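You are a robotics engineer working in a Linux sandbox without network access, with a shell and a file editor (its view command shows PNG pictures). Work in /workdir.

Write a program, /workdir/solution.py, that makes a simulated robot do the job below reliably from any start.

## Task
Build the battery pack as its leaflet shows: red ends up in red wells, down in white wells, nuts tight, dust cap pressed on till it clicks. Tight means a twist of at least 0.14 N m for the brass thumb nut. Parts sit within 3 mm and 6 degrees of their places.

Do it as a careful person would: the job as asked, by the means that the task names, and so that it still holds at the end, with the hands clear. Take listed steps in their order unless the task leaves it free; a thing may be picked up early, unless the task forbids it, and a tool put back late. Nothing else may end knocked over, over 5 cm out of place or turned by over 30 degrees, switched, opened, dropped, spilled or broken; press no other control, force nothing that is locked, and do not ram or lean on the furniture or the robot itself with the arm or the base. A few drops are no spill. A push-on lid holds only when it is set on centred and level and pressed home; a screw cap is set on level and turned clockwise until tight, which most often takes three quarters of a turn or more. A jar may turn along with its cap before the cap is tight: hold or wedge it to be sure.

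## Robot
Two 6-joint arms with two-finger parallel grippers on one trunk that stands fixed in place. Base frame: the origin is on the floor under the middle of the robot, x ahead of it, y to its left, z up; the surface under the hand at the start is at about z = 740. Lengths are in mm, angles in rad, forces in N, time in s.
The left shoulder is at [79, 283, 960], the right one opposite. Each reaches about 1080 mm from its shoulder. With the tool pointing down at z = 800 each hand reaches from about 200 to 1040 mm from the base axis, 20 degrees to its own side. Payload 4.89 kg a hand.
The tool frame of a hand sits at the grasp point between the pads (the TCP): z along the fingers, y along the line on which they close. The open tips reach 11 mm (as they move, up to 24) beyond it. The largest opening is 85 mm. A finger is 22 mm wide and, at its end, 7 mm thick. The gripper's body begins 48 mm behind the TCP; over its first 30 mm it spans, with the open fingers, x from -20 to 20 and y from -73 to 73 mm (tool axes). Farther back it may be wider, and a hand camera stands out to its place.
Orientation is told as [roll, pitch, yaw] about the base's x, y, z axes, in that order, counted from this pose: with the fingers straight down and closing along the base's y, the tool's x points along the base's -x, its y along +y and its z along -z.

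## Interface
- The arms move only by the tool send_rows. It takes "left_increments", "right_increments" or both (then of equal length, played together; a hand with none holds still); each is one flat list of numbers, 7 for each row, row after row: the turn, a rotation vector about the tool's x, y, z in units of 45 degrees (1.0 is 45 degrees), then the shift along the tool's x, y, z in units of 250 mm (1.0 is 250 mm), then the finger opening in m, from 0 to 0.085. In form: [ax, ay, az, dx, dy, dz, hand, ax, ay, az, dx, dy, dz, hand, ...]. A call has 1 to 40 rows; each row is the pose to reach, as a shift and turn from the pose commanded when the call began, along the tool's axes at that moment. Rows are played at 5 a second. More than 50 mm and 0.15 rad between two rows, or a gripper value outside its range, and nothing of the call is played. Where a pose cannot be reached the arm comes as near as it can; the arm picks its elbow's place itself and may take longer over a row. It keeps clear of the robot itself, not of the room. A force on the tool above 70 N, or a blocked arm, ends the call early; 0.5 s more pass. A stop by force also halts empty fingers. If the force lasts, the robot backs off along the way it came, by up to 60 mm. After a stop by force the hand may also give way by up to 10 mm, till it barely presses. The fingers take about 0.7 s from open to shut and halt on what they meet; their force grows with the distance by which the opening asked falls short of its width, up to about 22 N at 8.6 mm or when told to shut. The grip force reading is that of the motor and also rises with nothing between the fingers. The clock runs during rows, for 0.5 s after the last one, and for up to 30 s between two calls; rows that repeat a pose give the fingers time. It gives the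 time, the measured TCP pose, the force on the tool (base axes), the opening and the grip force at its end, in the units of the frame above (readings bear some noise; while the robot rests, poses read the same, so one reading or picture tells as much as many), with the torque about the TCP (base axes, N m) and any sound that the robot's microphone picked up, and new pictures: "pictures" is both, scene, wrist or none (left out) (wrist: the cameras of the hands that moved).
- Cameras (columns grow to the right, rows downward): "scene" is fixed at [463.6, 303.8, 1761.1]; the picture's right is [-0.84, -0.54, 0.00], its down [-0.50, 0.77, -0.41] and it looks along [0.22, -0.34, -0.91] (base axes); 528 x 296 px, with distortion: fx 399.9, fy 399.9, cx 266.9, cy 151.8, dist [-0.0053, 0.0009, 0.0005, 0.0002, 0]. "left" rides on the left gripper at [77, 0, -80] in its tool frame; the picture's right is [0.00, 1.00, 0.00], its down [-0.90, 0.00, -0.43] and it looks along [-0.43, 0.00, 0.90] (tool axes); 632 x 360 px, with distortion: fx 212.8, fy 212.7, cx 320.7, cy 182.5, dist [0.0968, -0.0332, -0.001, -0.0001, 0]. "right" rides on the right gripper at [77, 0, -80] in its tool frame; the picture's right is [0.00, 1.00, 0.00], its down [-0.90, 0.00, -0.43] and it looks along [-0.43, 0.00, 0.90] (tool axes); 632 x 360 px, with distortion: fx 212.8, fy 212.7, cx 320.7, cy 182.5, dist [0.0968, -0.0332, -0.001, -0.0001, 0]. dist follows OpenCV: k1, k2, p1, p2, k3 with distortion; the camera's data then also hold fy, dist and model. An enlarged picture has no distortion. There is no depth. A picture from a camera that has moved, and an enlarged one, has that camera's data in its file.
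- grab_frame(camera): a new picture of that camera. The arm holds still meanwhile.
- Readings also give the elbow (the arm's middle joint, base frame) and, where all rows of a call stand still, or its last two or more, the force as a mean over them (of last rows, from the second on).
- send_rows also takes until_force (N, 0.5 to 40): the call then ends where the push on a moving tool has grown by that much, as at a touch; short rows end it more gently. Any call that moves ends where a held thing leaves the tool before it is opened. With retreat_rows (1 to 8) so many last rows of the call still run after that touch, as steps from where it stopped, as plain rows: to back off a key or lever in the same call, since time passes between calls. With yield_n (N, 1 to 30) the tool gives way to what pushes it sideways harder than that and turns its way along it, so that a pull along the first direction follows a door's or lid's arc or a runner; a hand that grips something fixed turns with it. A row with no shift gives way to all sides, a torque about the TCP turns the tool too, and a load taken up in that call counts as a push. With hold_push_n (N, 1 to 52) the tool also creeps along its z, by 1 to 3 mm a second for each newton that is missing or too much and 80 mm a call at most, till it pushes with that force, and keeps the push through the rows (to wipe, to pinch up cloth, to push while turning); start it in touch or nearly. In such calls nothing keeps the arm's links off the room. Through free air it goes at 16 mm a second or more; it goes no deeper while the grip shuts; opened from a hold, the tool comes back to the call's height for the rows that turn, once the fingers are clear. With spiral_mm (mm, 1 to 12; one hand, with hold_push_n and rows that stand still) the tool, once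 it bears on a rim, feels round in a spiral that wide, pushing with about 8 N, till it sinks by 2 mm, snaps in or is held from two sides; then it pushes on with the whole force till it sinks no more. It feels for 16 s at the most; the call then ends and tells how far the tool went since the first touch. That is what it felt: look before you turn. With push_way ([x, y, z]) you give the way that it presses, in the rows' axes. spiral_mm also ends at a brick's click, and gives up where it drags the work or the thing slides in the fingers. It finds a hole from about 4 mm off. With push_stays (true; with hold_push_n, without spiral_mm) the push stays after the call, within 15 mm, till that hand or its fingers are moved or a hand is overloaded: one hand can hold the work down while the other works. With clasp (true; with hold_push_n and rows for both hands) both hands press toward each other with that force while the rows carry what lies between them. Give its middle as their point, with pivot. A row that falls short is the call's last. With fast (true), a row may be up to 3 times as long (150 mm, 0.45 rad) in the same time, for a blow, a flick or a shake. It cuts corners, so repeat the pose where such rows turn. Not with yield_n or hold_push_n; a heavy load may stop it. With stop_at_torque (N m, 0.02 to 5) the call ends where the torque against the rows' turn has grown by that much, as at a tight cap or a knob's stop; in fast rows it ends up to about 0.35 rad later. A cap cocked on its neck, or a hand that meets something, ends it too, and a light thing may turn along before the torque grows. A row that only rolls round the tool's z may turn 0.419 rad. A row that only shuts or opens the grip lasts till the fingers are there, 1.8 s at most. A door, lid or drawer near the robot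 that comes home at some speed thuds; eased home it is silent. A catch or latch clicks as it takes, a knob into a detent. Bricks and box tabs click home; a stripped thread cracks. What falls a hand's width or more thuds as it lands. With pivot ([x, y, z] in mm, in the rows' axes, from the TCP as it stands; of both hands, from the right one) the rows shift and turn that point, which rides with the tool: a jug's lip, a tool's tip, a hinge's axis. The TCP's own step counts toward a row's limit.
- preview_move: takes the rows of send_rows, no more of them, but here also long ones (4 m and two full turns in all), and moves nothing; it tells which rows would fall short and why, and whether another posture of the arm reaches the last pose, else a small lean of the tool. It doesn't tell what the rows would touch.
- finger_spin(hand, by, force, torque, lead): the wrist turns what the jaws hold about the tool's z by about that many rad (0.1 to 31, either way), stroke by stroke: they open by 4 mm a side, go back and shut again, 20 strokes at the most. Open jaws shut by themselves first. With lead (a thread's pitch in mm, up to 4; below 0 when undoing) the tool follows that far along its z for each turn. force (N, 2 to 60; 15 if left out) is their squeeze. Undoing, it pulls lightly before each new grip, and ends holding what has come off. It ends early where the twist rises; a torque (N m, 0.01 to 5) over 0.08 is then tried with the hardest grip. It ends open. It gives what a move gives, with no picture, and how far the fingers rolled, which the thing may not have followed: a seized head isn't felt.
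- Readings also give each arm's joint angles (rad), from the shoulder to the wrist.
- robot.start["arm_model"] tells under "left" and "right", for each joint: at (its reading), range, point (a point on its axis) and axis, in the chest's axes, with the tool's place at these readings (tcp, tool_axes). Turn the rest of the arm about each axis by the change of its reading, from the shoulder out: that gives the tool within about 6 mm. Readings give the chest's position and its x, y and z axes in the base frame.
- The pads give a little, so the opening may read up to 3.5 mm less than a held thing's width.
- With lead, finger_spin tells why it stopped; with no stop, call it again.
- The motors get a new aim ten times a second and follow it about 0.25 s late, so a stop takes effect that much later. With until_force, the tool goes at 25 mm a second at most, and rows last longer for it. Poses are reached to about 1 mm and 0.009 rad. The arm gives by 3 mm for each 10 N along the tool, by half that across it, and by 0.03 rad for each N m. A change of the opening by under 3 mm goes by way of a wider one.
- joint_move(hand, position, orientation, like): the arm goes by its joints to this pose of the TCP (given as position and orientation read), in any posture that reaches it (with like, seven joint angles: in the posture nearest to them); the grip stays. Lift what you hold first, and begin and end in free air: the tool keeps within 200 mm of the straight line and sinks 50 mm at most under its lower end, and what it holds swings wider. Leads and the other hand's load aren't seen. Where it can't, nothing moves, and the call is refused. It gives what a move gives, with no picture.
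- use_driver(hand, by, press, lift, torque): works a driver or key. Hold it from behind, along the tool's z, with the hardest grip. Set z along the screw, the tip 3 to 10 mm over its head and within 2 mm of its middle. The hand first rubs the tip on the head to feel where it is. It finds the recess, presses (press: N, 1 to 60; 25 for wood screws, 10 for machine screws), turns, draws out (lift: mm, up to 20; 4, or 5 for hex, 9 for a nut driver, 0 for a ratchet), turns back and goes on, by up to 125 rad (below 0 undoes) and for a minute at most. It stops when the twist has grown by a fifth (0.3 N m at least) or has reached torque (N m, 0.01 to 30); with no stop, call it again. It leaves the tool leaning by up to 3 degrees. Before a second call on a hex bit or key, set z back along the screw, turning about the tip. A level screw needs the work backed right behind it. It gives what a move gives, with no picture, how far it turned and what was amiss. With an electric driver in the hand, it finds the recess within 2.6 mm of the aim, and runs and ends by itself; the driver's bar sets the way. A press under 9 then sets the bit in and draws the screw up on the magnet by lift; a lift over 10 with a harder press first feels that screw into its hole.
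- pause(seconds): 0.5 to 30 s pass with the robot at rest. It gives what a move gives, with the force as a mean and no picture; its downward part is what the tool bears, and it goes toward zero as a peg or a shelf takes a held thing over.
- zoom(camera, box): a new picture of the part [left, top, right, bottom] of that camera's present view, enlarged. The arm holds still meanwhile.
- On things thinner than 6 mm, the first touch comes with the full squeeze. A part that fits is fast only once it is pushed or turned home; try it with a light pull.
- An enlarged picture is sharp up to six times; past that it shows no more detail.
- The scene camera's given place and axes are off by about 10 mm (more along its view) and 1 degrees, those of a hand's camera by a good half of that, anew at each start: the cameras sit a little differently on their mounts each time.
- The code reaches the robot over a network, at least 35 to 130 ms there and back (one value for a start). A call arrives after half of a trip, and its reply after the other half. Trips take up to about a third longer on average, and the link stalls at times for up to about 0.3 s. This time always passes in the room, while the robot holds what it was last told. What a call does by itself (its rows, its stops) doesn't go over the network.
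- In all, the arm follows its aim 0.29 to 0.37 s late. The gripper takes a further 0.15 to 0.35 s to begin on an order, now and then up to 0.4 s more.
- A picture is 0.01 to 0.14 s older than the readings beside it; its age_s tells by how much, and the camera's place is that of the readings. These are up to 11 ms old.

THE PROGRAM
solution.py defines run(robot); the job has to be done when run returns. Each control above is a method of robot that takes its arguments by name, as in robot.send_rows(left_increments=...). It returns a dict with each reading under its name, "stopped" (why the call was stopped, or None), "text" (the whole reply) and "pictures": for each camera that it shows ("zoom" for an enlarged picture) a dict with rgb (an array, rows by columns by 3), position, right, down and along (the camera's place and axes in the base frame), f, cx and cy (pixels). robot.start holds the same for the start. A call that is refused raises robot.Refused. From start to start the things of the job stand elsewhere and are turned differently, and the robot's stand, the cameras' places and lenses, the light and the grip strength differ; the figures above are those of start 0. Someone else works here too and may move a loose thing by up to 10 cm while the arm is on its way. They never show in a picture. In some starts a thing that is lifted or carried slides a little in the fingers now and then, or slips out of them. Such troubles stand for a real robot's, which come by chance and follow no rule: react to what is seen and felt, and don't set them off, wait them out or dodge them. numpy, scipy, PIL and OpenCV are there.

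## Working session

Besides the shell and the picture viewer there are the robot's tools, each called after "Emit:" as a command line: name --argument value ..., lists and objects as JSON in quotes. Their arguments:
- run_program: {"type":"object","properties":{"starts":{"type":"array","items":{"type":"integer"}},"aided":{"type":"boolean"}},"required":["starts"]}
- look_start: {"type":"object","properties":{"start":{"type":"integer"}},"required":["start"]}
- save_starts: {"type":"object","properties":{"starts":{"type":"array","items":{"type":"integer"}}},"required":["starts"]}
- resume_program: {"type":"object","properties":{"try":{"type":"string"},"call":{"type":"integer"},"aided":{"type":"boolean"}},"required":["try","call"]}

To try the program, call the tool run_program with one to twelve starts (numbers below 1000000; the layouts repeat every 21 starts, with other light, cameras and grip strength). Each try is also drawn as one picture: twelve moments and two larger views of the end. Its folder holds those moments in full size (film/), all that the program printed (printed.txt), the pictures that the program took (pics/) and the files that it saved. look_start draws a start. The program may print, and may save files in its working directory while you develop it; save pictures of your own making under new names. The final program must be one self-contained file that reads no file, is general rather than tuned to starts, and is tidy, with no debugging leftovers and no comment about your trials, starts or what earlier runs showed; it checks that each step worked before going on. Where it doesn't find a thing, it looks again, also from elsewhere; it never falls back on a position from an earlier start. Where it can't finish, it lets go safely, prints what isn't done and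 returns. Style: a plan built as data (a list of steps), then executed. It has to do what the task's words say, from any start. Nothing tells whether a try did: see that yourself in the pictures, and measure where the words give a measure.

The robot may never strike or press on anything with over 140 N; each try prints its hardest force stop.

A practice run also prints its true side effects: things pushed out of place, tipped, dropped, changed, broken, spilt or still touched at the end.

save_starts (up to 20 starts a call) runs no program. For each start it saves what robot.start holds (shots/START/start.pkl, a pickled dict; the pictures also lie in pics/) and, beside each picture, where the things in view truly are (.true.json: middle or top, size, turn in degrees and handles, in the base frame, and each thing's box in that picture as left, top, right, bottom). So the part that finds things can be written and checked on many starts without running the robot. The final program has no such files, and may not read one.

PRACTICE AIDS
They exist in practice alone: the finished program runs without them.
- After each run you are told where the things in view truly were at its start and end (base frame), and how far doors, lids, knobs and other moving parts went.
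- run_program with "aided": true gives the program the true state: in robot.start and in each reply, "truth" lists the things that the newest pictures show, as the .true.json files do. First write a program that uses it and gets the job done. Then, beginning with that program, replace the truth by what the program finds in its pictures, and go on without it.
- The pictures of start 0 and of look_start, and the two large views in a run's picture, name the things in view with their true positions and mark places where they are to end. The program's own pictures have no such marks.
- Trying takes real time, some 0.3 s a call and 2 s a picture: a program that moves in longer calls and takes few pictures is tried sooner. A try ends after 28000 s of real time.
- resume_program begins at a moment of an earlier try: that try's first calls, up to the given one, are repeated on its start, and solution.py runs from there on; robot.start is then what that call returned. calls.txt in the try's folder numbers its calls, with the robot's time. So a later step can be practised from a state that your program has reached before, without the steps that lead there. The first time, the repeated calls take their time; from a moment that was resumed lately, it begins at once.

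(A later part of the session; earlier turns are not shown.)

```bash
cd /workdir; ls; ls src dev; cat mk.py; cat dev/diag.py; cat src/f_plan.py
```

```text
dev
mk.py
mont.py
pics
runs
shots
solution.py
src
src_009
src_011
src_013
src_015
src_018
src_020
src_021
src_025
src_028
src_029
start0
v
dev:
P.pkl
P2.pkl
b1.py
b2.py
backside.py
boxed.py
brief.sh
c1.py
c2.py
c3.py
c4.py
clean_025.py
corner.py
diag.py
drop.py
e1.py
e2.py
e3.py
e4.py
e5.py
e6.py
e7.py
e8.py
e9.py
ed.py
errors.pkl
explore1.py
g1.py
g2.py
g3.py
g4.py
g5.py
geo.py
hook.py
k1.py
k2.py
k3.py
k4.py
k5.py
k6.py
k7.py
k8.py
last.py
lib.py
m1.py
m10.py
m11.py
m12.py
m13.py
m14.py
m2.py
m3.py
m4.py
m5.py
m6.py
m7.py
m8.py
m9.py
mode.py
n1.py
n10.py
n11.py
n2.py
n3.py
n4.py
n5.py
n6.py
n7.py
n8.py
n9.py
nut1.py
nut2.py
nuts.py
only.py
probe.py
rider.py
s1.py
s2.py
s3.py
seeks.sh
t1.py
t2.py
t3.py
t4.py
t5.py
t6.py
t7.py
tell.py
tumble.py
u1.py
u2.py
u3.py
u4.py
u5.py
u6.py

src:
a_shapes.py
b_vision.py
c_hands.py
d_bench.py
e_skills.py
f_plan.py
"""mk.py [hook] [extra...] [resume=RUN:step_text] [stop=step_text]"""
import glob,sys,re,pickle,zlib,base64
text=''.join(open(f).read() for f in sorted(glob.glob('/workdir/src/[a-z]_*.py')))
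if len(sys.argv)==1:
    import ast
    lines=text.split('\n')
    for n in ast.walk(ast.parse(text)):
        if isinstance(n,ast.Expr) and isinstance(n.value,ast.Call) and getattr(n.value.func,'id','')=='note':
            for i in range(n.lineno-1,n.end_lineno): lines[i]=None
    text='\n'.join(l for l in lines if l is not None)
for extra in sys.argv[1:]:
    if extra.startswith('resume='):
        run,step=extra[7:].split(':')
        raw=open(glob.glob(f'/workdir/runs/{run}/state_{step}.pkl')[0],'rb').read()
        text+=f'\nSTATE = {base64.b64encode(zlib.compress(raw))!r}\n'
        print('resume at call',pickle.loads(raw)['call'])
    elif extra.startswith('stop='): text+=f'\nSTOP_AT = {extra[5:].replace("_"," ")!r}\n'
    else: text+=open(f'/workdir/dev/{extra}.py').read()
open('/workdir/solution.py','w').write(text)
compile(text,'solution.py','exec')
print(len(text.splitlines()),'lines')


_VARIANTS = {316.2: 'C1'}

def _stroke(bench, hand, goal, twist, angle, push=40):
    start = goal @ spin(-angle / 2)
    hand.move(shift(z=10) @ start)
    hand.feel(shift(z=-5) @ start, 5)
    n = int(round(abs(angle) / 0.05))
    rows = [hand.aim @ spin(np.sign(angle) * 0.05 * max(0, row - 7)) for row in range(8 + n)]
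    stopped = hand.play(rows, hold_push_n=push, stop_at_torque=twist)
    t = hand.read('ft_torque')[2]
    hand.move(shift(z=25) @ hand.aim, pace=0.6)
    _rel(bench, hand, f"{twist} {angle} {(stopped or 'none')[11:17] or t}")
    return stopped
def _strokes(bench, number, todo):
    hand, goal = reach_nut(bench, Step('', None, NUT, shift(STUDS[number - 1], 0, 91)), ON_NUT, ON_NUT.width)
    note('REL -- nut', number)
    for twist, angle, *more in todo:
        for _ in range(2 if angle > 0 else 1):
            if _stroke(bench, hand, goal, twist, angle, *more): break
    withdraw(bench, hand)
def _turn(bench, number, angle):
    hand, goal = reach_nut(bench, Step('', None, NUT, shift(STUDS[number - 1], 0, 91)), HOLDS[NUT][0], 32)
    hand.feel(goal, 4, 3)
    r = hand.twirl(angle, SNUG)
    withdraw(bench, hand)
    _rel(bench, hand, f'turn {number} {r[0]} {bool(r[1])}')
def _run(robot):
    bench = Bench(robot)
    plan = [s for s in prepare(bench) if s.skill in (insert, screw_on)]
    if list(itertools.dropwhile(lambda step: carry_out(bench, step), plan)): return
    f = _S['log'][0]['pic']['f']
    variant = _VARIANTS[min(_VARIANTS, key=lambda k: abs(k - f))]
    note('REL variant', variant)
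    up = [(t, 1.6) for t in (0.12, 0.18, 0.23, 0.28)]
    if variant[0] == 'A':
        _turn(bench, 2, 12); _strokes(bench, 2, up)
        _turn(bench, 1, 12); _strokes(bench, 1, up)
        _strokes(bench, 2, up[-1:])
    else:
        _turn(bench, 2, 1.6); _turn(bench, 1, 3.0); _turn(bench, 2, 1.4)
        for k, t in enumerate((0.08, 0.11, 0.14, 0.17, 0.2, 0.24, 0.28, 0.28)):
            _strokes(bench, 1 + k % 2, [(t, 1.6)])
    x = int(variant[1])
    _strokes(bench, x, [(0.15, -0.2), (0.25, -0.2), (0.6, -0.3, 44), (0.6, -0.5, 44), (0.6, -1.6, 44), (0.6, -1.6, 30)])
    _strokes(bench, 3 - x, [(0.06, -0.2), (0.1, -0.2), (0.15, -0.2), (0.22, -0.2), (0.12, 1.6), (0.24, 1.6)])
    stand_clear(bench)


# ---------------------------------------------------------------- the plan

ATTEMPTS = 10


@dataclass
class Step:
    text: str
    skill: object
    shape: Shape
    seat: np.ndarray            # the part's final pose in the case's frame
    mouth: float = STUD_TOP     # height of its foot where it begins to engage
    home: float = 0.0           # a touch below this height means that it is in
    depth: float = 0.0          # it is not lowered beyond this height
    turns: tuple = (0, np.pi)   # turns about its upright axis that leave the seat the same
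    crosswise: bool = True      # the fingers have room only when they close across the case
    press_points: tuple = ()    # along the case, where to press on it if it sticks
    slack: float = 3.0          # how far above its seat it counts as set on
    twist: float = 0.0          # in N m, to which a nut is tightened
    failures: int = 0


def red_wells(bench):
    """For each well, whether it is red rather than white."""
    view = bench.overlook()[1]
    rings = [spot(11.4, DECK, '', x, y).outline(DECK, 1.0)[0] for x, y in WELLS]
    shares = [view.share('red', ring, bench.case) for ring in rings]
    note('wells', np.round(shares, 2))
    return [share > 0.3 for share in shares]


def make_plan(reds):
    """The steps of the leaflet, in its order."""
    plan = [Step(f'cell {number}', insert, CELL_RED_UP if red else CELL_RED_DOWN,
                 shift(x, y, WELL_FLOOR), mouth=DECK, home=DECK - 4, depth=DECK - 6.5,
                 press_points=(0,))
            for number, ((x, y), red) in enumerate(zip(WELLS, reds), 1)]
    plan.append(Step('monitor board', insert, BOARD, shift(z=SLOT_FLOOR), mouth=DECK,
                     home=DECK - 1.3, depth=DECK - 4, press_points=(14, -14, 13, -13)))
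    plan += [Step(f'sleeve {number}', insert, SLEEVE, shift(x, 0, DECK), home=45, depth=DECK + 8)
             for number, x in enumerate(STUDS, 1)]
    plan += [Step('cell grid', insert, GRID, shift(z=52), home=55, depth=48),
             Step('contact board', insert, CONTACTS, shift(z=75), home=79, depth=70,
                  press_points=(0,)),
             Step('lid', insert, LID, shift(z=83), home=87, depth=78, press_points=(22, -22))]
    nuts = {number: shift(x, 0, 91) for number, x in enumerate(STUDS, 1)}
    plan += [Step(f'thumb nut {number}', screw_on, NUT, seat, home=100, depth=94,
                  turns=tuple(np.arange(8) * np.pi / 4), crosswise=False, slack=7)
             for number, seat in nuts.items()]
    plan += [Step(f'snug nut {number}', snug, NUT, nuts[number]) for number in (2, 1)]
    plan += [Step(f'nut {number} to {twist} N m', tighten, NUT, nuts[number], twist=twist)
             for number, twist in [(1, 0.18), (2, 0.24), (1, 0.28), (2, 0.28)]]
    plan.append(Step('dust cap', press_on, CAP, shift(z=91), mouth=100, home=98.5, depth=88,
                     crosswise=False, slack=9))
    return plan


def empty_hands(bench):
    """Stands whatever is held on the mat."""
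    for hand in bench.hands:
        if tilt(hand.aim @ DOWN) > 1.3:
            hand.move(hand.aim @ shift(z=-50))
    for hand in bench.hands:
        if hand.held:
            hand.feel(bench.lifted(hand, hand.aim), 10, 4)
            set_aside(bench, hand)


def carry_out(bench, step):
    """Does a step, starting afresh after any trouble; tells whether it is done."""
    while step.failures < ATTEMPTS:
        try:
            if step.failures:
                empty_hands(bench)
                if not bench.astray and not any(part.awry for part in bench.loose):
                    bench.overlook()
            step.skill(bench, step)
            return True
        except SETBACKS as trouble:
            print(f'{step.text}: {trouble}')
            step.failures += 1
            if isinstance(trouble, Dropped):
                bench.astray = Part(trouble.shape, trouble.frame)
    return False


def prepare(bench):
    """Surveys the table and makes the plan; it is empty if the case is not found."""
    for _ in range(3):
        try:
            bench.survey()
            return make_plan(red_wells(bench))
        except SETBACKS as trouble:
            print(f'survey: {trouble}')
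    return []


def stand_clear(bench):
    """Leaves nothing in the fingers and takes the hands away."""
    for hand in bench.hands * 2:
        try:
            empty_hands(bench)
            bench.park(hand)
        except SETBACKS as trouble:
            print(f'standing clear: {trouble}')


def run(robot):
    bench = Bench(robot)
    plan = prepare(bench)
    undone = list(itertools.dropwhile(lambda step: carry_out(bench, step), plan))
    stand_clear(bench)
    if plan and not undone:
        print('The battery pack is built.')
    else:
        print('Not done:', ', '.join(step.text for step in undone) or 'all steps')
```

```bash
cd /workdir; wc -l src/*.py
```

```text
   380 src/a_shapes.py
   597 src/b_vision.py
   186 src/c_hands.py
   381 src/d_bench.py
   575 src/e_skills.py
   118 src/f_plan.py
  2237 total
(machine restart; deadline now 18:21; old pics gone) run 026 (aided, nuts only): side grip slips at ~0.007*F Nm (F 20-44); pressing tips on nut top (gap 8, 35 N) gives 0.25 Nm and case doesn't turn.
Plan: top-press tightening, draw_out (drag) for boxed-in parts, covered case check; then clean run on new numbers (42+, 21-29).
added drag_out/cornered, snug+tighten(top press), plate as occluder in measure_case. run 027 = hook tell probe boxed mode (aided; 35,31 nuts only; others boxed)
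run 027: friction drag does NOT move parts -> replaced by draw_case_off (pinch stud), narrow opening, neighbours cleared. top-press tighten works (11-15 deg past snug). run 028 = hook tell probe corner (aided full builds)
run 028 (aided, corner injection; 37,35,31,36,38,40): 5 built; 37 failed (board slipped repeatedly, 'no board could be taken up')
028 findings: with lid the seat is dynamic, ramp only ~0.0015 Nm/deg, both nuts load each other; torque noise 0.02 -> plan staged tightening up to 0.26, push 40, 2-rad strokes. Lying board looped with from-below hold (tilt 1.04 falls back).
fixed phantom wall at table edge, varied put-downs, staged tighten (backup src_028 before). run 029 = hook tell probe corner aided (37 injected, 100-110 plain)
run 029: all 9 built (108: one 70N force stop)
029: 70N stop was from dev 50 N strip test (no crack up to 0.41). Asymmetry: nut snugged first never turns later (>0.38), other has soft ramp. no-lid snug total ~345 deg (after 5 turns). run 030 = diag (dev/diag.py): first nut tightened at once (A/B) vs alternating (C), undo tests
```

```bash
cd /workdir; cat src/e_skills.py; cat dev/probe.py dev/tell.py dev/hook.py
```

```text
# ---------------------------------------------------------------- taking parts up

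@dataclass(frozen=True, eq=False)
class Hold:
    """A way to grip a part."""
    width: float
    tips: float             # height of the finger tips over the part's foot
    turn: float = 0.0       # from the part's y to the line on which the fingers close
    aside: float = 0.0      # from the part's middle, across that line
    forward: float = 0.0    # the same, growing with the lean
    footing: np.ndarray = field(default_factory=pose)       # the side that counts as the foot

    def tool(self, lean):
        tips = (np.copysign(self.aside, lean) + self.forward * np.sin(lean), 0,
                self.tips * np.cos(lean) + 11 * abs(np.sin(lean)))
        tool = tool_pose(tips, 0, lean) @ shift(z=-tip_reach(self.width))
        return self.footing @ spin(self.turn) @ tool

    @property
    def finger_ends(self):
        """The corners of the finger tips, open and closed, in the tool frame."""
        return [(x, y * (gap / 2 + 7), tip_reach(gap))
                for gap in (self.width, self.opening) for x in (11, -11) for y in (1, -1)]

    @property
    def opening(self):
        return min(self.width + 13, Hand.OPEN)


def plate_holds(length, width):
    return [Hold(width, 1.3), Hold(length, 1.3, np.pi / 2, 27)]


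HOLDS = {CELL_RED_UP: [Hold(21, 51)], CELL_RED_DOWN: [Hold(21, 51)],
         BOARD: [Hold(7, 58.5), Hold(52, 50, np.pi / 2)], SLEEVE: [Hold(13, 12)],
         GRID: plate_holds(80, 65), CONTACTS: plate_holds(76, 58), LID: plate_holds(76, 58),
         NUT: [Hold(22, 3, forward=8.5)], CAP: [Hold(16, 5), Hold(23, 5, np.pi / 2)]}
ON_NUT = Hold(9.5, NUT.height)      # the finger tips on its top, astride the stud
LEANS = (0, 0.15, -0.15, 0.3, -0.3, 0.45, -0.45, 0.6, -0.6, 0.8, -0.8, 1.0, -1.0)
MOST_LEAN, HOVER = 1.1, 105
SNUG, TIGHT = 0.06, 0.22        # twists in N m


@lru_cache
def holds_from_below(shape):
    """Holds with which a part that lies on its head is tipped over."""
    return [replace(hold, footing=shape.flip) for hold in HOLDS[shape] if shape not in UPSIDE_DOWN]


@lru_cache
def holds_from_the_side(shape):
    """Holds by foot and top, with which a fallen part is taken out of a corner."""
    holds = []
    for quarter in (0, np.pi / 2)[:1 + bool(shape.period)]:
        half, thickness = carry(spin(-quarter), shape.skin)[:, 1].max(), shape.levels[-1]
        side = spin(quarter) @ pose((0, -half, thickness / 2), (-np.pi / 2, 0, 0))
        tips = max(1.3, 2 * half - 18)
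        holds += [Hold(thickness, tips, turn, footing=side) for turn in (0, np.pi)]
    return holds


def most_upright(shape, grip):
    """The pose on the level 0, as upright as the hand allows, in which it can let go of a part."""
    swing, rest = swing_of(inverse(grip)), np.eye(4)
    excess = 1 - MOST_LEAN / max(np.linalg.norm(swing), MOST_LEAN)
    for share in np.linspace(excess, 1, 20) if excess else ():
        rest = pose(turn=-share * swing) @ shift(z=-shape.height / 2)
        rest = shift(z=-carry(rest, shape.skin)[:, 2].min()) @ rest
        tool, width = rest @ inverse(grip), min(2 * np.abs(carry(grip, shape.skin)[:, 1]).max(), 80)
        if (carry(tool, gripper(round(width)).skin)[:, 2].min() > 0.3
                and carry(tool, CAMERA_CORNERS)[:, 2].min() > 12):
            break
    return rest


@dataclass
class Grasp:
    hand: Hand
    part: Part
    hold: Hold
    lean: float
    shape: Shape            # what the part is in the hand, which may take it upside down
    turn: np.ndarray        # from the part's frame to that shape's
    rise: float = 0.0       # to keep the finger tips off what the part lies on
    narrow: bool = False    # the fingers open only just wider than the part
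    room: float = 0.0       # between the hand and what stands about
    cost: float = 0.0

    @property
    def tool(self):
        return shift(z=self.rise) @ self.part.pose @ self.turn @ self.hold.tool(self.lean)

    @property
    def opening(self):
        return self.hold.width + 5 if self.narrow else self.hold.opening

    @property
    def bite(self):
        """How far the part stands behind the finger tips."""
        local = carry(inverse(self.tool), self.part.skin)
        return tip_reach(self.hold.width) - local[np.abs(local[:, 0]) < 25, 2].min()


@lru_cache(None)
def tilt_left(shape, hold, lean):
    """How far from upright a part is when it is put down after this kind of grasp."""
    return tilt(most_upright(shape, inverse(hold.tool(lean))))


def seat_for(bench, hand, grip, step):
    """The best of a step's seats that the hand can serve with this grip, or None."""
    best, best_cost = None, np.inf
    for turn in step.turns:
        seat = step.seat @ spin(turn)
        tool = bench.case @ seat @ inverse(grip)
        above = shift(z=STUD_TOP + 14 - seat[2, 3]) @ tool
        crosswise = step.crosswise and abs((inverse(bench.case) @ tool)[0, 1]) > 0.5
        if tilt(tool @ DOWN) < 0.12 and hand.reaches(tool, above) and not crosswise:
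            cost = hand.awkwardness(tool)
            if cost < best_cost:
                best, best_cost = seat, cost
    return best


def grasps_on(hand, part, lean):
    """All grasps with this lean that the hand can reach."""
    ways, holds = [(part.shape, np.eye(4))], HOLDS[part.shape]
    if part.awry:
        holds = holds + (holds_from_below(part.shape) if lean else holds_from_the_side(part.shape))
        if part.shape in UPSIDE_DOWN:
            ways.append((UPSIDE_DOWN[part.shape], part.shape.upending))
    floor = max(TABLE, part.skin[:, 2].min()) + 1
    turns = np.arange(0, 2 * np.pi, part.shape.period or np.pi / 12)
    for (shape, flip), (rank, hold), turn in itertools.product(ways, enumerate(holds), turns):
        grasp = Grasp(hand, part, hold, lean, shape, flip @ spin(turn))
        if part.awry:
            grasp.rise = max(0, floor - carry(grasp.tool, hold.finger_ends)[:, 2].min())
        tool, left = grasp.tool, tilt_left(shape, hold, lean)
        if (tilt(tool @ DOWN) < MOST_LEAN and grasp.rise < 6
                and hand.reaches(tool, shift(z=20) @ tool)
                and (left or carry(hold.tool(lean), CAMERA_CORNERS)[:, 2].min() > 15)):
            grasp.cost = (2 * min(rank, 1) + 4 * grasp.rise
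                          + 40 * (left > 0) + 100 * max(0, left - 1))
            yield grasp


def choose_grasp(bench, parts, step):
    """The grasp with most room that, if possible, needs no second grasp."""
    grasps = []
    for part in parts:
        points = bench.obstacles(but=part)
        for lean, hand in itertools.product(LEANS, bench.hands):
            if lean and min((grasp.cost for grasp in grasps), default=np.inf) < 20 + 20 * abs(lean):
                break
            for grasp in grasps_on(hand, part, lean):
                tool, hold, suits = grasp.tool, grasp.hold, grasp.shape is step.shape
                room = grasp.room = clearance(hand, tool, hold.opening, points)
                if room < 3 and len(bench.failed_grasps) % 2:
                    grasp.narrow = True
                    room = clearance(hand, tool, grasp.opening, points)
                direct = not (lean or hold.aside or part.awry) and (
                    not suits or seat_for(bench, hand, inverse(hold.tool(0)), step) is not None)
                grasp.cost += (8 * max(0, 5 - room) + 0.3 * max(0, 20 - room) + 20 * (not direct)
                               + 20 * max(abs(lean), tilt(tool @ DOWN)) + 8 * (not suits)
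                               + hand.awkwardness(tool) + 3 * (hand.side * tool[1, 3] < -50)
                               + sum(15 * (old.hold is hold) * (1 + (old.lean == lean))
                                     for old in bench.failed_grasps))
                grasps.append(grasp)
    if not grasps:
        raise Trouble(f'no hand reaches the {step.shape.name}')
    return min(grasps, key=lambda grasp: grasp.cost)


def squared(grip):
    """A measured grip as the closing pads leave it: centred, and turned only about their line."""
    pitch = np.arctan2(grip[0, 2], grip[2, 2])
    upright = pose(turn=(0, -pitch, 0)) @ grip
    turn = np.round(heading(upright) / (np.pi / 2)) * np.pi / 2
    return pose(grip[:3, 3] * (1, 0, 1), (0, pitch, 0)) @ spin(turn)


def line_up(bench, grasp):
    """Brings the open fingers up to a part and measures it; tells whether the grasp stands."""
    hand, part = grasp.hand, grasp.part
    shape, planned = part.shape, part.pose
    bench.travel(hand, hand.within_reach(grasp.tool @ shift(z=-HOVER)), Hand.OPEN)
    first = hand.look(corners(shape, planned, 8)) if part.sought else bench.measure_part(hand, part)
    if not first:
        return bench.miss(part)
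    if part.shape is not shape or apart(planned, part.pose) > 8 or not hand.reaches(grasp.tool):
        return False
    hand.move(hand.within_reach(grasp.tool @ shift(z=-grasp.bite - 45)), opening=grasp.opening)
    hand.move(grasp.tool @ shift(z=-grasp.bite - 12))
    second, others = hand.look(corners(shape, part.pose, 8)), bench.things(but=part)
    fit = refine([first, second], shape, part.pose, ON_TABLE, others, part.awry, 2.0)
    near = refine([second], shape, fit.pose, ON_TABLE, others, part.awry)
    note(f'near {fit.support:.2f} {(near.pose - fit.pose)[:2, 3]}', near, part.pose, shape, second)
    if near.support < (0.3 if part.awry else 0.45):
        if part.sought:
            bench.failed_grasps.append(grasp)
        return bench.miss(part)
    part.pose = nearest_turn(fit.pose, part.pose, shape.period)
    return True


def take(bench, grasp):
    """Picks a part up, unless it has to be sought or planned for anew."""
    def give_up(why):
        bench.failed_grasps.append(grasp)
        hand.set_fingers(grasp.opening)
        hand.move(hand.aim @ shift(z=-grasp.bite - 10), pace=0.5)
        raise Trouble(f'the fingers {why} the {part.shape.name}')

    hand, part, hold = grasp.hand, grasp.part, grasp.hold
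    if not line_up(bench, grasp):
        return
    hand.move(grasp.tool @ shift(z=-grasp.bite - 5))
    if hand.feel(grasp.tool, 4, 3):
        if (inverse(hand.aim) @ grasp.tool)[2, 3] > 3:
            give_up('met something beside')
        hand.move(hand.aim @ shift(z=-0.5))
    grip = inverse(hand.tool) @ part.pose @ grasp.turn
    grip = squared(grip @ hold.footing) @ inverse(hold.footing)
    hand.set_fingers(0)
    note(f'gap {hand.gap:.1f}', grip[:3, 3], (inverse(hand.tool) @ part.pose)[:3, 3])
    if not hold.width - 4.5 < hand.gap < hold.width + 2:
        give_up('did not close on')
    hand.held, hand.grip = grasp.shape, grip
    bench.failed_grasps, bench.case_moves = [], 0
    bench.loose.remove(part)
    bench.clear_ground(part.shape, part.pose)
    hand.move(shift(z=20) @ hand.aim, pace=0.3)
    if part.awry:
        set_aside(bench, hand, fallen=tilt(part.pose @ grasp.turn) > 0.25)


def draw_case_off(bench, part):
    """Pinches a stud and slides the case away from a part that lies against it."""
    def cost(x, angle, pull):
        goal = moved(x, angle, pull)
        return (2 * max(0, 4 - CASE.beside(goal, points).min()) + 8 * abs(angle) + 0.08 * pull
                - CASE.beside(goal, part.skin).clip(0, 35).min() / 2
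                - CASE.beside(goal, part.skin).clip(0, 35).mean())

    def moved(x, angle, pull):
        return bench.case @ shift(-x / 2) @ spin(angle) @ shift(x / 2 + np.copysign(pull, x))

    bench.case_moves += 1
    hand, _ = bench.overlook()
    ground = bench.ground[CASE.beside(bench.case, bench.ground) > 12]
    points = np.vstack([ground] + [other.skin for other in bench.loose if other is not part])
    ways = itertools.product(bench.bare_studs, np.linspace(-0.6, 0.6, 9), (0, 20, 40, 60))
    x, angle, pull = min(ways, key=lambda way: cost(*way))
    tops = [seat[2, 3] + PLATE_TOP for shape, seat in bench.fitted if shape in PLATES]
    pinch = Hold(5, max(tops, default=40) + 3).tool(0)
    stud = bench.case @ shift(x + np.copysign(3, x))
    tool = min((stud @ spin(yaw) @ pinch for yaw in (0, np.pi)), key=hand.awkwardness)
    note('draw case', x, angle, pull, cost(x, angle, pull))
    bench.travel(hand, bench.lifted(hand, tool), 26)
    if not hand.feel(tool, 4, 3):
        hand.set_fingers(0)
        if not hand.feel(moved(x, angle, pull) @ inverse(bench.case) @ tool, 12, 3):
            bench.case = moved(x, angle, pull)
        note('drawn', hand.read('contact_force'), hand.gap)
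        hand.set_fingers(22)
    hand.move(bench.lifted(hand, hand.aim), pace=0.4)
    bench.overlook()


def release(hand, widen):
    hand.held = None
    hand.set_fingers(hand.gap + widen)


def free_place(bench, hand):
    """The pose on the mat, in easy reach, at which the held part and the hand have most room."""
    points, rest = bench.obstacles(), most_upright(hand.held, hand.grip)
    points = points[points[:, 2] > TABLE + 5]
    low, high = bench.mat[0] + 70, bench.mat[1] - 70
    spots = []
    for x, y in itertools.product(np.arange(low[0], 800, 25), np.arange(low[1], high[1], 25)):
        room = np.linalg.norm(points[:, :2] - (x, y), axis=1).min() - hand.held.radius
        spots.append((8 * max(0, 8 - room) - min(room, 60) + 0.03 * np.hypot(x - 600, y), x, y))
    places = []
    for (cost, x, y), yaw in itertools.product(sorted(spots)[:40], np.arange(12) * np.pi / 6):
        place = pose((x, y, TABLE), (0, 0, yaw)) @ rest
        tool = place @ inverse(hand.grip)
        if hand.reaches(tool, shift(z=130) @ tool, tool @ shift(z=-70)):
            room = clearance(hand, tool, Hand.OPEN, points)
            tried = sum(place[:2, 2] @ old.pose[:2, 2] > 0.3
                        for old in bench.tipped if old.shape is hand.held)
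            effort = 8 * max(0, 12 - room) + 4 * hand.awkwardness(tool) + 5 * tried
            places.append((cost + effort, place))
    if not places:
        raise Trouble(f'there is no free spot for the {hand.held.name}')
    return min(places, key=lambda pair: pair[0])[1]


def set_aside(bench, hand, fallen=False):
    """Puts the held part on the mat; one that had fallen has to be looked at again."""
    part = Part(hand.held, free_place(bench, hand))
    bench.travel(hand, shift(z=25) @ part.pose @ inverse(hand.grip))
    hand.feel(shift(z=-4) @ part.pose @ inverse(hand.grip), 2.5, 1.5)
    note('aside', part.pose[:2, 3], (hand.tool @ hand.grip - part.pose)[2, 3], tilt(part.pose))
    release(hand, 11)
    if fallen or tilt(part.pose):
        bench.astray = part
        bench.tipped.append(part)
    else:
        bench.loose.insert(0, part)
    hand.move(hand.aim @ shift(z=-65), pace=0.5)


MEETING = pose((540, 0, 1050), (0, 0, np.radians(30)))


def turn_over(bench, giver):
    """Passes a cell to the other hand, which grips its other end."""
    taker, hold = bench.other(giver), HOLDS[giver.held][0]
    nominal = inverse(hold.tool(0))
    flip = giver.held.upending
    cell = MEETING @ pose(turn=(-giver.side * np.pi / 2, 0, 0)) @ shift(z=-giver.held.height / 2)
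< truncated lines 325-366 >
...art in a hand that can serve its seat."""
    for _ in range(16):
        hand = next((hand for hand in bench.hands if hand.held), None)
        kind = [part for part in bench.loose if part.shape.name == step.shape.name]
        if bench.astray:
            bench.seek()
        elif hand is None and not kind:
            bench.astray = Part(step.shape, bench.case)
        elif hand is None:
            go_for(bench, kind, step)
        elif hand.held is not step.shape and hand.held.name == step.shape.name:
            turn_over(bench, hand)
        elif hand.held is not step.shape or seat_for(bench, hand, hand.grip, step) is None:
            set_aside(bench, hand)
        else:
            return hand, seat_for(bench, hand, hand.grip, step)
    raise Trouble(f'no {step.shape.name} could be taken up')


# ---------------------------------------------------------------- fitting parts

def search_offsets(spacing):
    """Small shifts to try one after another, the nearest first."""
    offsets = [np.zeros(2)] * 2
    for radius, count in ((spacing, 5), (2 * spacing, 9)):
        angles = np.arange(count) * 4 * np.pi / count
        offsets += list(radius * np.c_[np.cos(angles), np.sin(angles)])
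    return offsets


def lower_in(bench, hand, step, seat):
    """Brings the held part over its seat and lowers it, by touch, till it is in."""
    def tool_at(z, offset=(0, 0)):
        return bench.case @ shift(*offset, z - seat[2, 3]) @ seat @ inverse(hand.grip)

    def foot():
        return (inverse(bench.case) @ hand.tool @ hand.grip)[:3, 3]

    bench.travel(hand, tool_at(CARRY))
    if not bench.grip_holds(hand) and not step.failures:
        raise Trouble(f'the {step.shape.name} has slid in the fingers')
    bench.measure_case(hand)
    hand.move(tool_at(CARRY - 2))
    if hand.feel(tool_at(step.mouth + 4), 4, 4):
        raise Trouble(f'the {step.shape.name} met something above its place')
    offsets = search_offsets(0.7)
    offset, level = offsets.pop(0), step.mouth
    for _ in range(24):
        hand.move(tool_at(level + 2, offset))
        note('from', (foot() - seat[:3, 3]).round(2))
        touched = hand.feel(tool_at(step.depth, offset), 3, 1.5)
        level = foot()[2]
        note(f'peck {offset.round(1)} to {(foot() - seat[:3, 3]).round(2)}', touched,
             hand.read('contact_force'), hand.read('ft_torque'))
        if not touched or level < step.home:
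            return
        if level < step.mouth - 2:
            rub = (hand.push() @ bench.case[:3, :3])[:2]
            offset = (foot() - seat[:3, 3])[:2] + 0.5 * rub / max(1, np.linalg.norm(rub))
            note('rub', rub)
        elif offsets and level < step.mouth + 4:
            offset = offsets.pop(0)
        else:
            break
    raise Trouble(f'the {step.shape.name} does not go in')


def withdraw(bench, hand):
    """Takes the fingers straight up, away from the pack, and opens them."""
    hand.move(shift(z=25) @ hand.aim, pace=0.4)
    hand.move(bench.lifted(hand, hand.aim))
    hand.set_fingers(Hand.OPEN)


def let_go(bench, hand, widen):
    bench.astray = Part(*hand.load[0])
    release(hand, widen)


def note_fitted(bench, step, seat):
    bench.fitted.append((step.shape, seat))
    bench.astray = None


def tamp(bench, hand, step, x, force):
    """Presses on the top of a part with the shut finger tips."""
    top = bench.case @ step.seat @ shift(x, 0, step.shape.levels[-1])
    tool = min((top @ spin(yaw) @ Hold(0, 0).tool(0) for yaw in (0, np.pi)), key=hand.awkwardness)
    bench.travel(hand, shift(z=25) @ tool, 0)
    hand.feel(shift(z=-force / 3) @ tool, force, 1.5)
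    note('tamp', hand.tool[2, 3] - tool[2, 3], hand.read('contact_force'))
    withdraw(bench, hand)


def in_place_already(bench, step):
    """Whether a part that left the fingers earlier has found its seat after all."""
    if not bench.astray or apart(bench.astray.pose, bench.case @ step.seat) > 25:
        return False
    try:
        hand, _ = bench.overlook([(step.shape, step.seat)])
        return bench.sits_at(hand, step.shape, step.seat, step.slack, True)
    except Trouble:
        return False


def insert(bench, step):
    if in_place_already(bench, step):
        return note_fitted(bench, step, step.seat)
    hand, seat = fetch(bench, step)
    lower_in(bench, hand, step, seat)
    let_go(bench, hand, 5)
    withdraw(bench, hand)
    for x in [*step.press_points, None]:
        if bench.sits_at(hand, step.shape, seat):
            return note_fitted(bench, step, seat)
        if x is not None:
            tamp(bench, hand, step, x, 7)
    raise Trouble(f'the {step.shape.name} does not sit in its place')


def at_nut(bench, hand, foot, hold=HOLDS[NUT][0]):
    """The tool pose for this hold on a nut that has its foot at this pose in the case."""
    place = (bench.case @ foot)[:3, 3]
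    return pose(place, (0, 0, hand.bearing(tool_pose(place)))) @ hold.tool(0)


def screw_on(bench, step):
    """Sets a nut on its stud and runs it down to just above the lid, which would rock under it."""
    if in_place_already(bench, step):
        hand = bench.nearest_hand(bench.case)
        bench.travel(hand, shift(z=30) @ at_nut(bench, hand, step.seat), 32)
    else:
        hand, seat = fetch(bench, step)
        lower_in(bench, hand, step, seat)
        let_go(bench, hand, 8)
    rise = THREAD_TOP - step.seat[2, 3]
    hand.move(at_nut(bench, hand, step.seat @ shift(z=rise)))
    left, stopped = (rise - 0.2) / PITCH * 2 * np.pi, None
    while left > 0.3 and not stopped:
        turned, stopped = hand.twirl(min(left, 31), SNUG)
        left -= max(turned, 1)
    withdraw(bench, hand)
    if not bench.sits_at(hand, NUT, step.seat, 2.2):
        raise Trouble('the nut did not run down its thread')
    note_fitted(bench, step, step.seat)


def reach_nut(bench, step, hold, opening):
    """Measures the case and brings the nearer hand to just above this hold on a fitted nut."""
    hand = bench.nearest_hand(bench.case)
    bench.travel(hand, bench.lifted(hand, at_nut(bench, hand, step.seat)), Hand.OPEN)
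    bench.measure_case(hand)
    goal = at_nut(bench, hand, step.seat, hold)
    hand.set_fingers(opening)
    hand.move(shift(z=20) @ goal)
    return hand, goal


def snug(bench, step):
    """Turns a nut on till it bears on the lid."""
    hand, goal = reach_nut(bench, step, HOLDS[NUT][0], 32)
    bears = not hand.feel(goal, 4, 3) and hand.twirl(12, SNUG)[1]
    withdraw(bench, hand)
    if not bears:
        raise Trouble('the nut does not bear on the lid')


def bears_twist(hand, goal, twist, push):
    """Makes one stroke with the finger tips pressed on a nut; tells whether it was that tight."""
    start = goal @ spin(-0.8)
    hand.move(shift(z=10) @ start)
    if not hand.feel(shift(z=-5) @ start, 5) or hand.tool[2, 3] > goal[2, 3] + 2:
        return False
    rows = [hand.aim @ spin(0.05 * max(0, row - 7)) for row in range(40)]
    stopped = hand.play(rows, hold_push_n=push, stop_at_torque=twist)
    tight = 'torque' in (stopped or '') or hand.read('ft_torque')[2] > TIGHT
    note('twisted', twist, stopped, hand.read('ft_torque'), hand.read('contact_force'), hand.gap)
    hand.move(shift(z=25) @ hand.aim, pace=0.4)
    return tight


def tighten(bench, step):
    """Twists a nut from above, so that the push also keeps the pack from turning along."""
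    hand, goal = reach_nut(bench, step, ON_NUT, ON_NUT.width)
    push = min(40 + 3 * step.failures, 49)
    tight = any(bears_twist(hand, goal, step.twist, push) for _ in range(2))
    withdraw(bench, hand)
    if not tight:
        raise Trouble('the nut is not tight yet')


def press_on(bench, step):
    """Sets the cap on and presses it till it clicks, if need be with the finger tips."""
    def clicked():
        return any('snap' in sound or 'click' in sound for sound in hand.link.sounds)

    hand = bench.nearest_hand(bench.case)
    if not in_place_already(bench, step):
        hand.link.sounds.clear()
        hand, seat = fetch(bench, step)
        lower_in(bench, hand, step, seat)
        hand.feel(shift(z=-15) @ hand.aim, 25, 1)
        note('pressed', (inverse(bench.case @ seat) @ hand.tool @ hand.grip)[:3, 3], hand.read('contact_force'))
        let_go(bench, hand, 5)
        withdraw(bench, hand)
    if not clicked():
        tamp(bench, hand, step, 0, 38)
    if not bench.sits_at(hand, CAP, step.seat, 3 if clicked() else 1.5):
        raise Trouble('the cap is not pressed home')
    note_fitted(bench, step, step.seat)


def _rel(bench, hand, tag):
    r = hand.link.do('zoom', camera=hand.name, box=[0, 0, 632, 360])
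    T = r.get('truth') or []
    case = [t for t in T if t['name'][-3:] == 'ase']
    if not case: return
    nuts = sorted([t for t in T if t['name'][-3:] == 'nut' and t['centre'][2] > 800], key=lambda t: -carry(inverse(bench.case), t['centre'])[0])
    note('REL', tag, 'case', case[0]['centre'], case[0]['yaw'], 'nuts', [(round((t['yaw'] - case[0]['yaw']) % 360), t['centre'][2]) for t in nuts])
_carry_out2 = carry_out
def carry_out(bench, step):
    ok = _carry_out2(bench, step)
    hand = bench.nearest_hand(bench.case)
    if step.skill in (snug, tighten):
        _rel(bench, hand, step.text)
    if step.shape is CAP and ok:
        for x in STUDS:
            s = Step('', None, NUT, shift(x, 0, 91))
            try:
                hand, goal = reach_nut(bench, s, HOLDS[NUT][0], 32)
            except Trouble:
                continue
            for torque in (0.15, 0.2, 0.25):
                hand.move(goal)
                hand.set_fingers(0)
                force = hand.read('finger_force')
                st = hand.play([hand.aim @ spin(0.03 * row) for row in range(1, 11)], stop_at_torque=torque)
                hand.set_fingers(32)
                _rel(bench, hand, f'probe {x} {torque} {bool(st)} F {force}')
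                if not st: break
            withdraw(bench, hand)
        for x in STUDS:
            hand, goal = reach_nut(bench, Step('', None, NUT, shift(x, 0, 91)), ON_NUT, ON_NUT.width)
            bears_twist(hand, goal, 0.6, 40 if x > 0 else 50)
            withdraw(bench, hand)
            _rel(bench, hand, f'strip {x}')
    return ok


_seek = Bench.seek
def _seek2(self):
    name = self.astray.shape.name
    def tell():
        T = self.hands[0].link.reading.get('truth') or []
        key = {'cell': 'purple', 'cell grid': 'grid'}.get(name, name)
        note('  truth', [(*map(int, t['centre']), int(t['yaw']), t['tilt']) for t in T if key in t['name']])
    try:
        _seek(self)
    finally:
        tell()
    p = self.loose[0]
    note('  found', p.shape.middle(p.pose)[:3, 3], np.degrees(tilt(p.pose)).round(), p.awry)
Bench.seek = _seek2


# ---- development hook
import pickle, time as _time, traceback
np.set_printoptions(precision=2, suppress=True, linewidth=200)
_S = dict(n=0, link=None, log=[], t0=_time.time(), bench=None)
_F = open('log.txt', 'w')
def note(text, *rest):
    t = _S['link'].reading['time_s'] if _S['link'] else 0
    if rest and isinstance(rest[0], Fit):
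        fit, before = rest[:2]
        d = inverse(before) @ fit.pose
        line = f'{text} sup {fit.support:.2f}/{fit.count} at {fit.pose[:3, 3]} d {d[:3, 3]} {np.degrees(turn_of(d))}'
        shape = rest[2] if len(rest) > 2 else CASE
        view = rest[3] if len(rest) > 3 else _S['view']
        _S['n'] += 1
        im = view.rgb.copy()
        pts = [view.project(m[1], fit.pose) for m in fit.matches if m[0] is view]
        pts = pts[0] if pts else expected_edges(view, shape, fit.pose, (), False)[1]
        for u, v in pts:
            cv2.circle(im, (int(round(u * 16)), int(round(v * 16))), 12, (255, 0, 255) if shape.name != 'cell' else (0, 255, 255), -1, cv2.LINE_AA, 4)
        cv2.putText(im, f"{_S['n']} {text} {fit.support:.2f}", (5, 18), 0, 0.6, (0, 0, 0), 2)
        cv2.imwrite(f"o{_S['n']:03d}.jpg", im[..., ::-1])
        line = f"#{_S['n']} v{view.index} " + line
    else:
        line = ' '.join(str(x) for x in (text, *rest))
    _F.write(f"{t:6.1f} c{_S.get('calls', 0)} {line}\n"); _F.flush()
_do = Link.do
def _do2(self, control, **a):
    _S['link'] = self
    r = _do(self, control, **a)
    _S['calls'] = _S.get('calls', 0) + 1
    if r.get('stopped') and 'until_force' not in a: note('STOP', r['stopped'])
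    for k in r:
        if 'sound' in k or 'hear' in k: note('SOUND', k, r[k])
    return r
Link.do = _do2
_view = Hand.view
def _view2(self, box):
    picture = self.link.do('zoom', camera=self.name, box=[int(v) for v in box])['pictures']['zoom']
    v = View(picture, self.camera, self.tool, round(self.gap))
    v.index = len(_S['log'])
    pic = {k: x for k, x in picture.items() if k != 'rgb'}
    _S['log'].append(dict(pic=pic, call=_S['calls'], side=self.name, tool=self.tool, gap=self.gap, error=self.camera.error, mat=self.camera.mat,
                          held=_name(self.held), grip=self.grip, truth=self.link.reading.get('truth'),
                          known=[(_name(s), f) for s, f in _S['bench'].things()] if _S['bench'] and _S['bench'].case is not None else []))
    _S['view'] = v
    return v
Hand.view = _view2
_cal = calibrate
def calibrate(views, guesses):
    case = _cal(views, guesses); c = views[0].camera
    note('calib', c.error[:3, 3], turn_of(c.error) * 1000, case[:2, 3], round(np.degrees(heading(case)), 2))
    return case
_take = take
def take(bench, g):
    note(f'grasp {g.hand.name} {g.part.shape.name} at {g.part.pose[:2, 3]} cost {g.cost:.1f} yaw {yaw_of(g.tool):.2f} lean {g.lean} w {g.hold.width} tilt {tilt(g.tool @ DOWN):.2f} rise {g.rise:.1f}')
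    return _take(bench, g)
_survey = Bench.survey
def _survey2(self):
    _S['bench'] = self
    _survey(self)
    note('survey', [(p.shape.name[:7], *p.pose[:2, 3].astype(int).tolist()) for p in self.loose])
Bench.survey = _survey2
def _name(shape): return shape and [k for k, x in globals().items() if x is shape][0]
_carry_out = carry_out
def carry_out(bench, step):
    note('==', step.text)
    if step.text == globals().get('STOP_AT'): return False
    ok = _carry_out(bench, step)
    T = bench.hands[0].link.reading.get('truth')
    if T and (step.shape in (NUT, LID, BOARD, CAP)):
        note('truth', [(t['name'][-4:], *map(int, t['centre']), int(t['yaw']), t['tilt']) for t in T if t['name'][-3:] in ('nut', 'ase', 'lid', 'cap') and t['centre'][2] > 760 or 'monitor' in t['name'] and step.shape is BOARD])
    return ok
_print = print
def print(*a):
    note('PRINT', *a); _print(*a)
_run = run
def run(robot):
    try:
        _run(robot)
    except Exception:
        note(traceback.format_exc()); _print(traceback.format_exc()[-700:])
    finally:
        note('real', round(_time.time() - _S['t0']), 'cpu', round(_time.process_time()))
        pickle.dump(_S['log'], open('views.pkl', 'wb'))
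_fetch = fetch
def fetch(bench, step):
    if bench.hands[0].link.reading['time_s'] > 3300:
        step.failures = 99
        raise Trouble('out of development time')
    return _fetch(bench, step)
```

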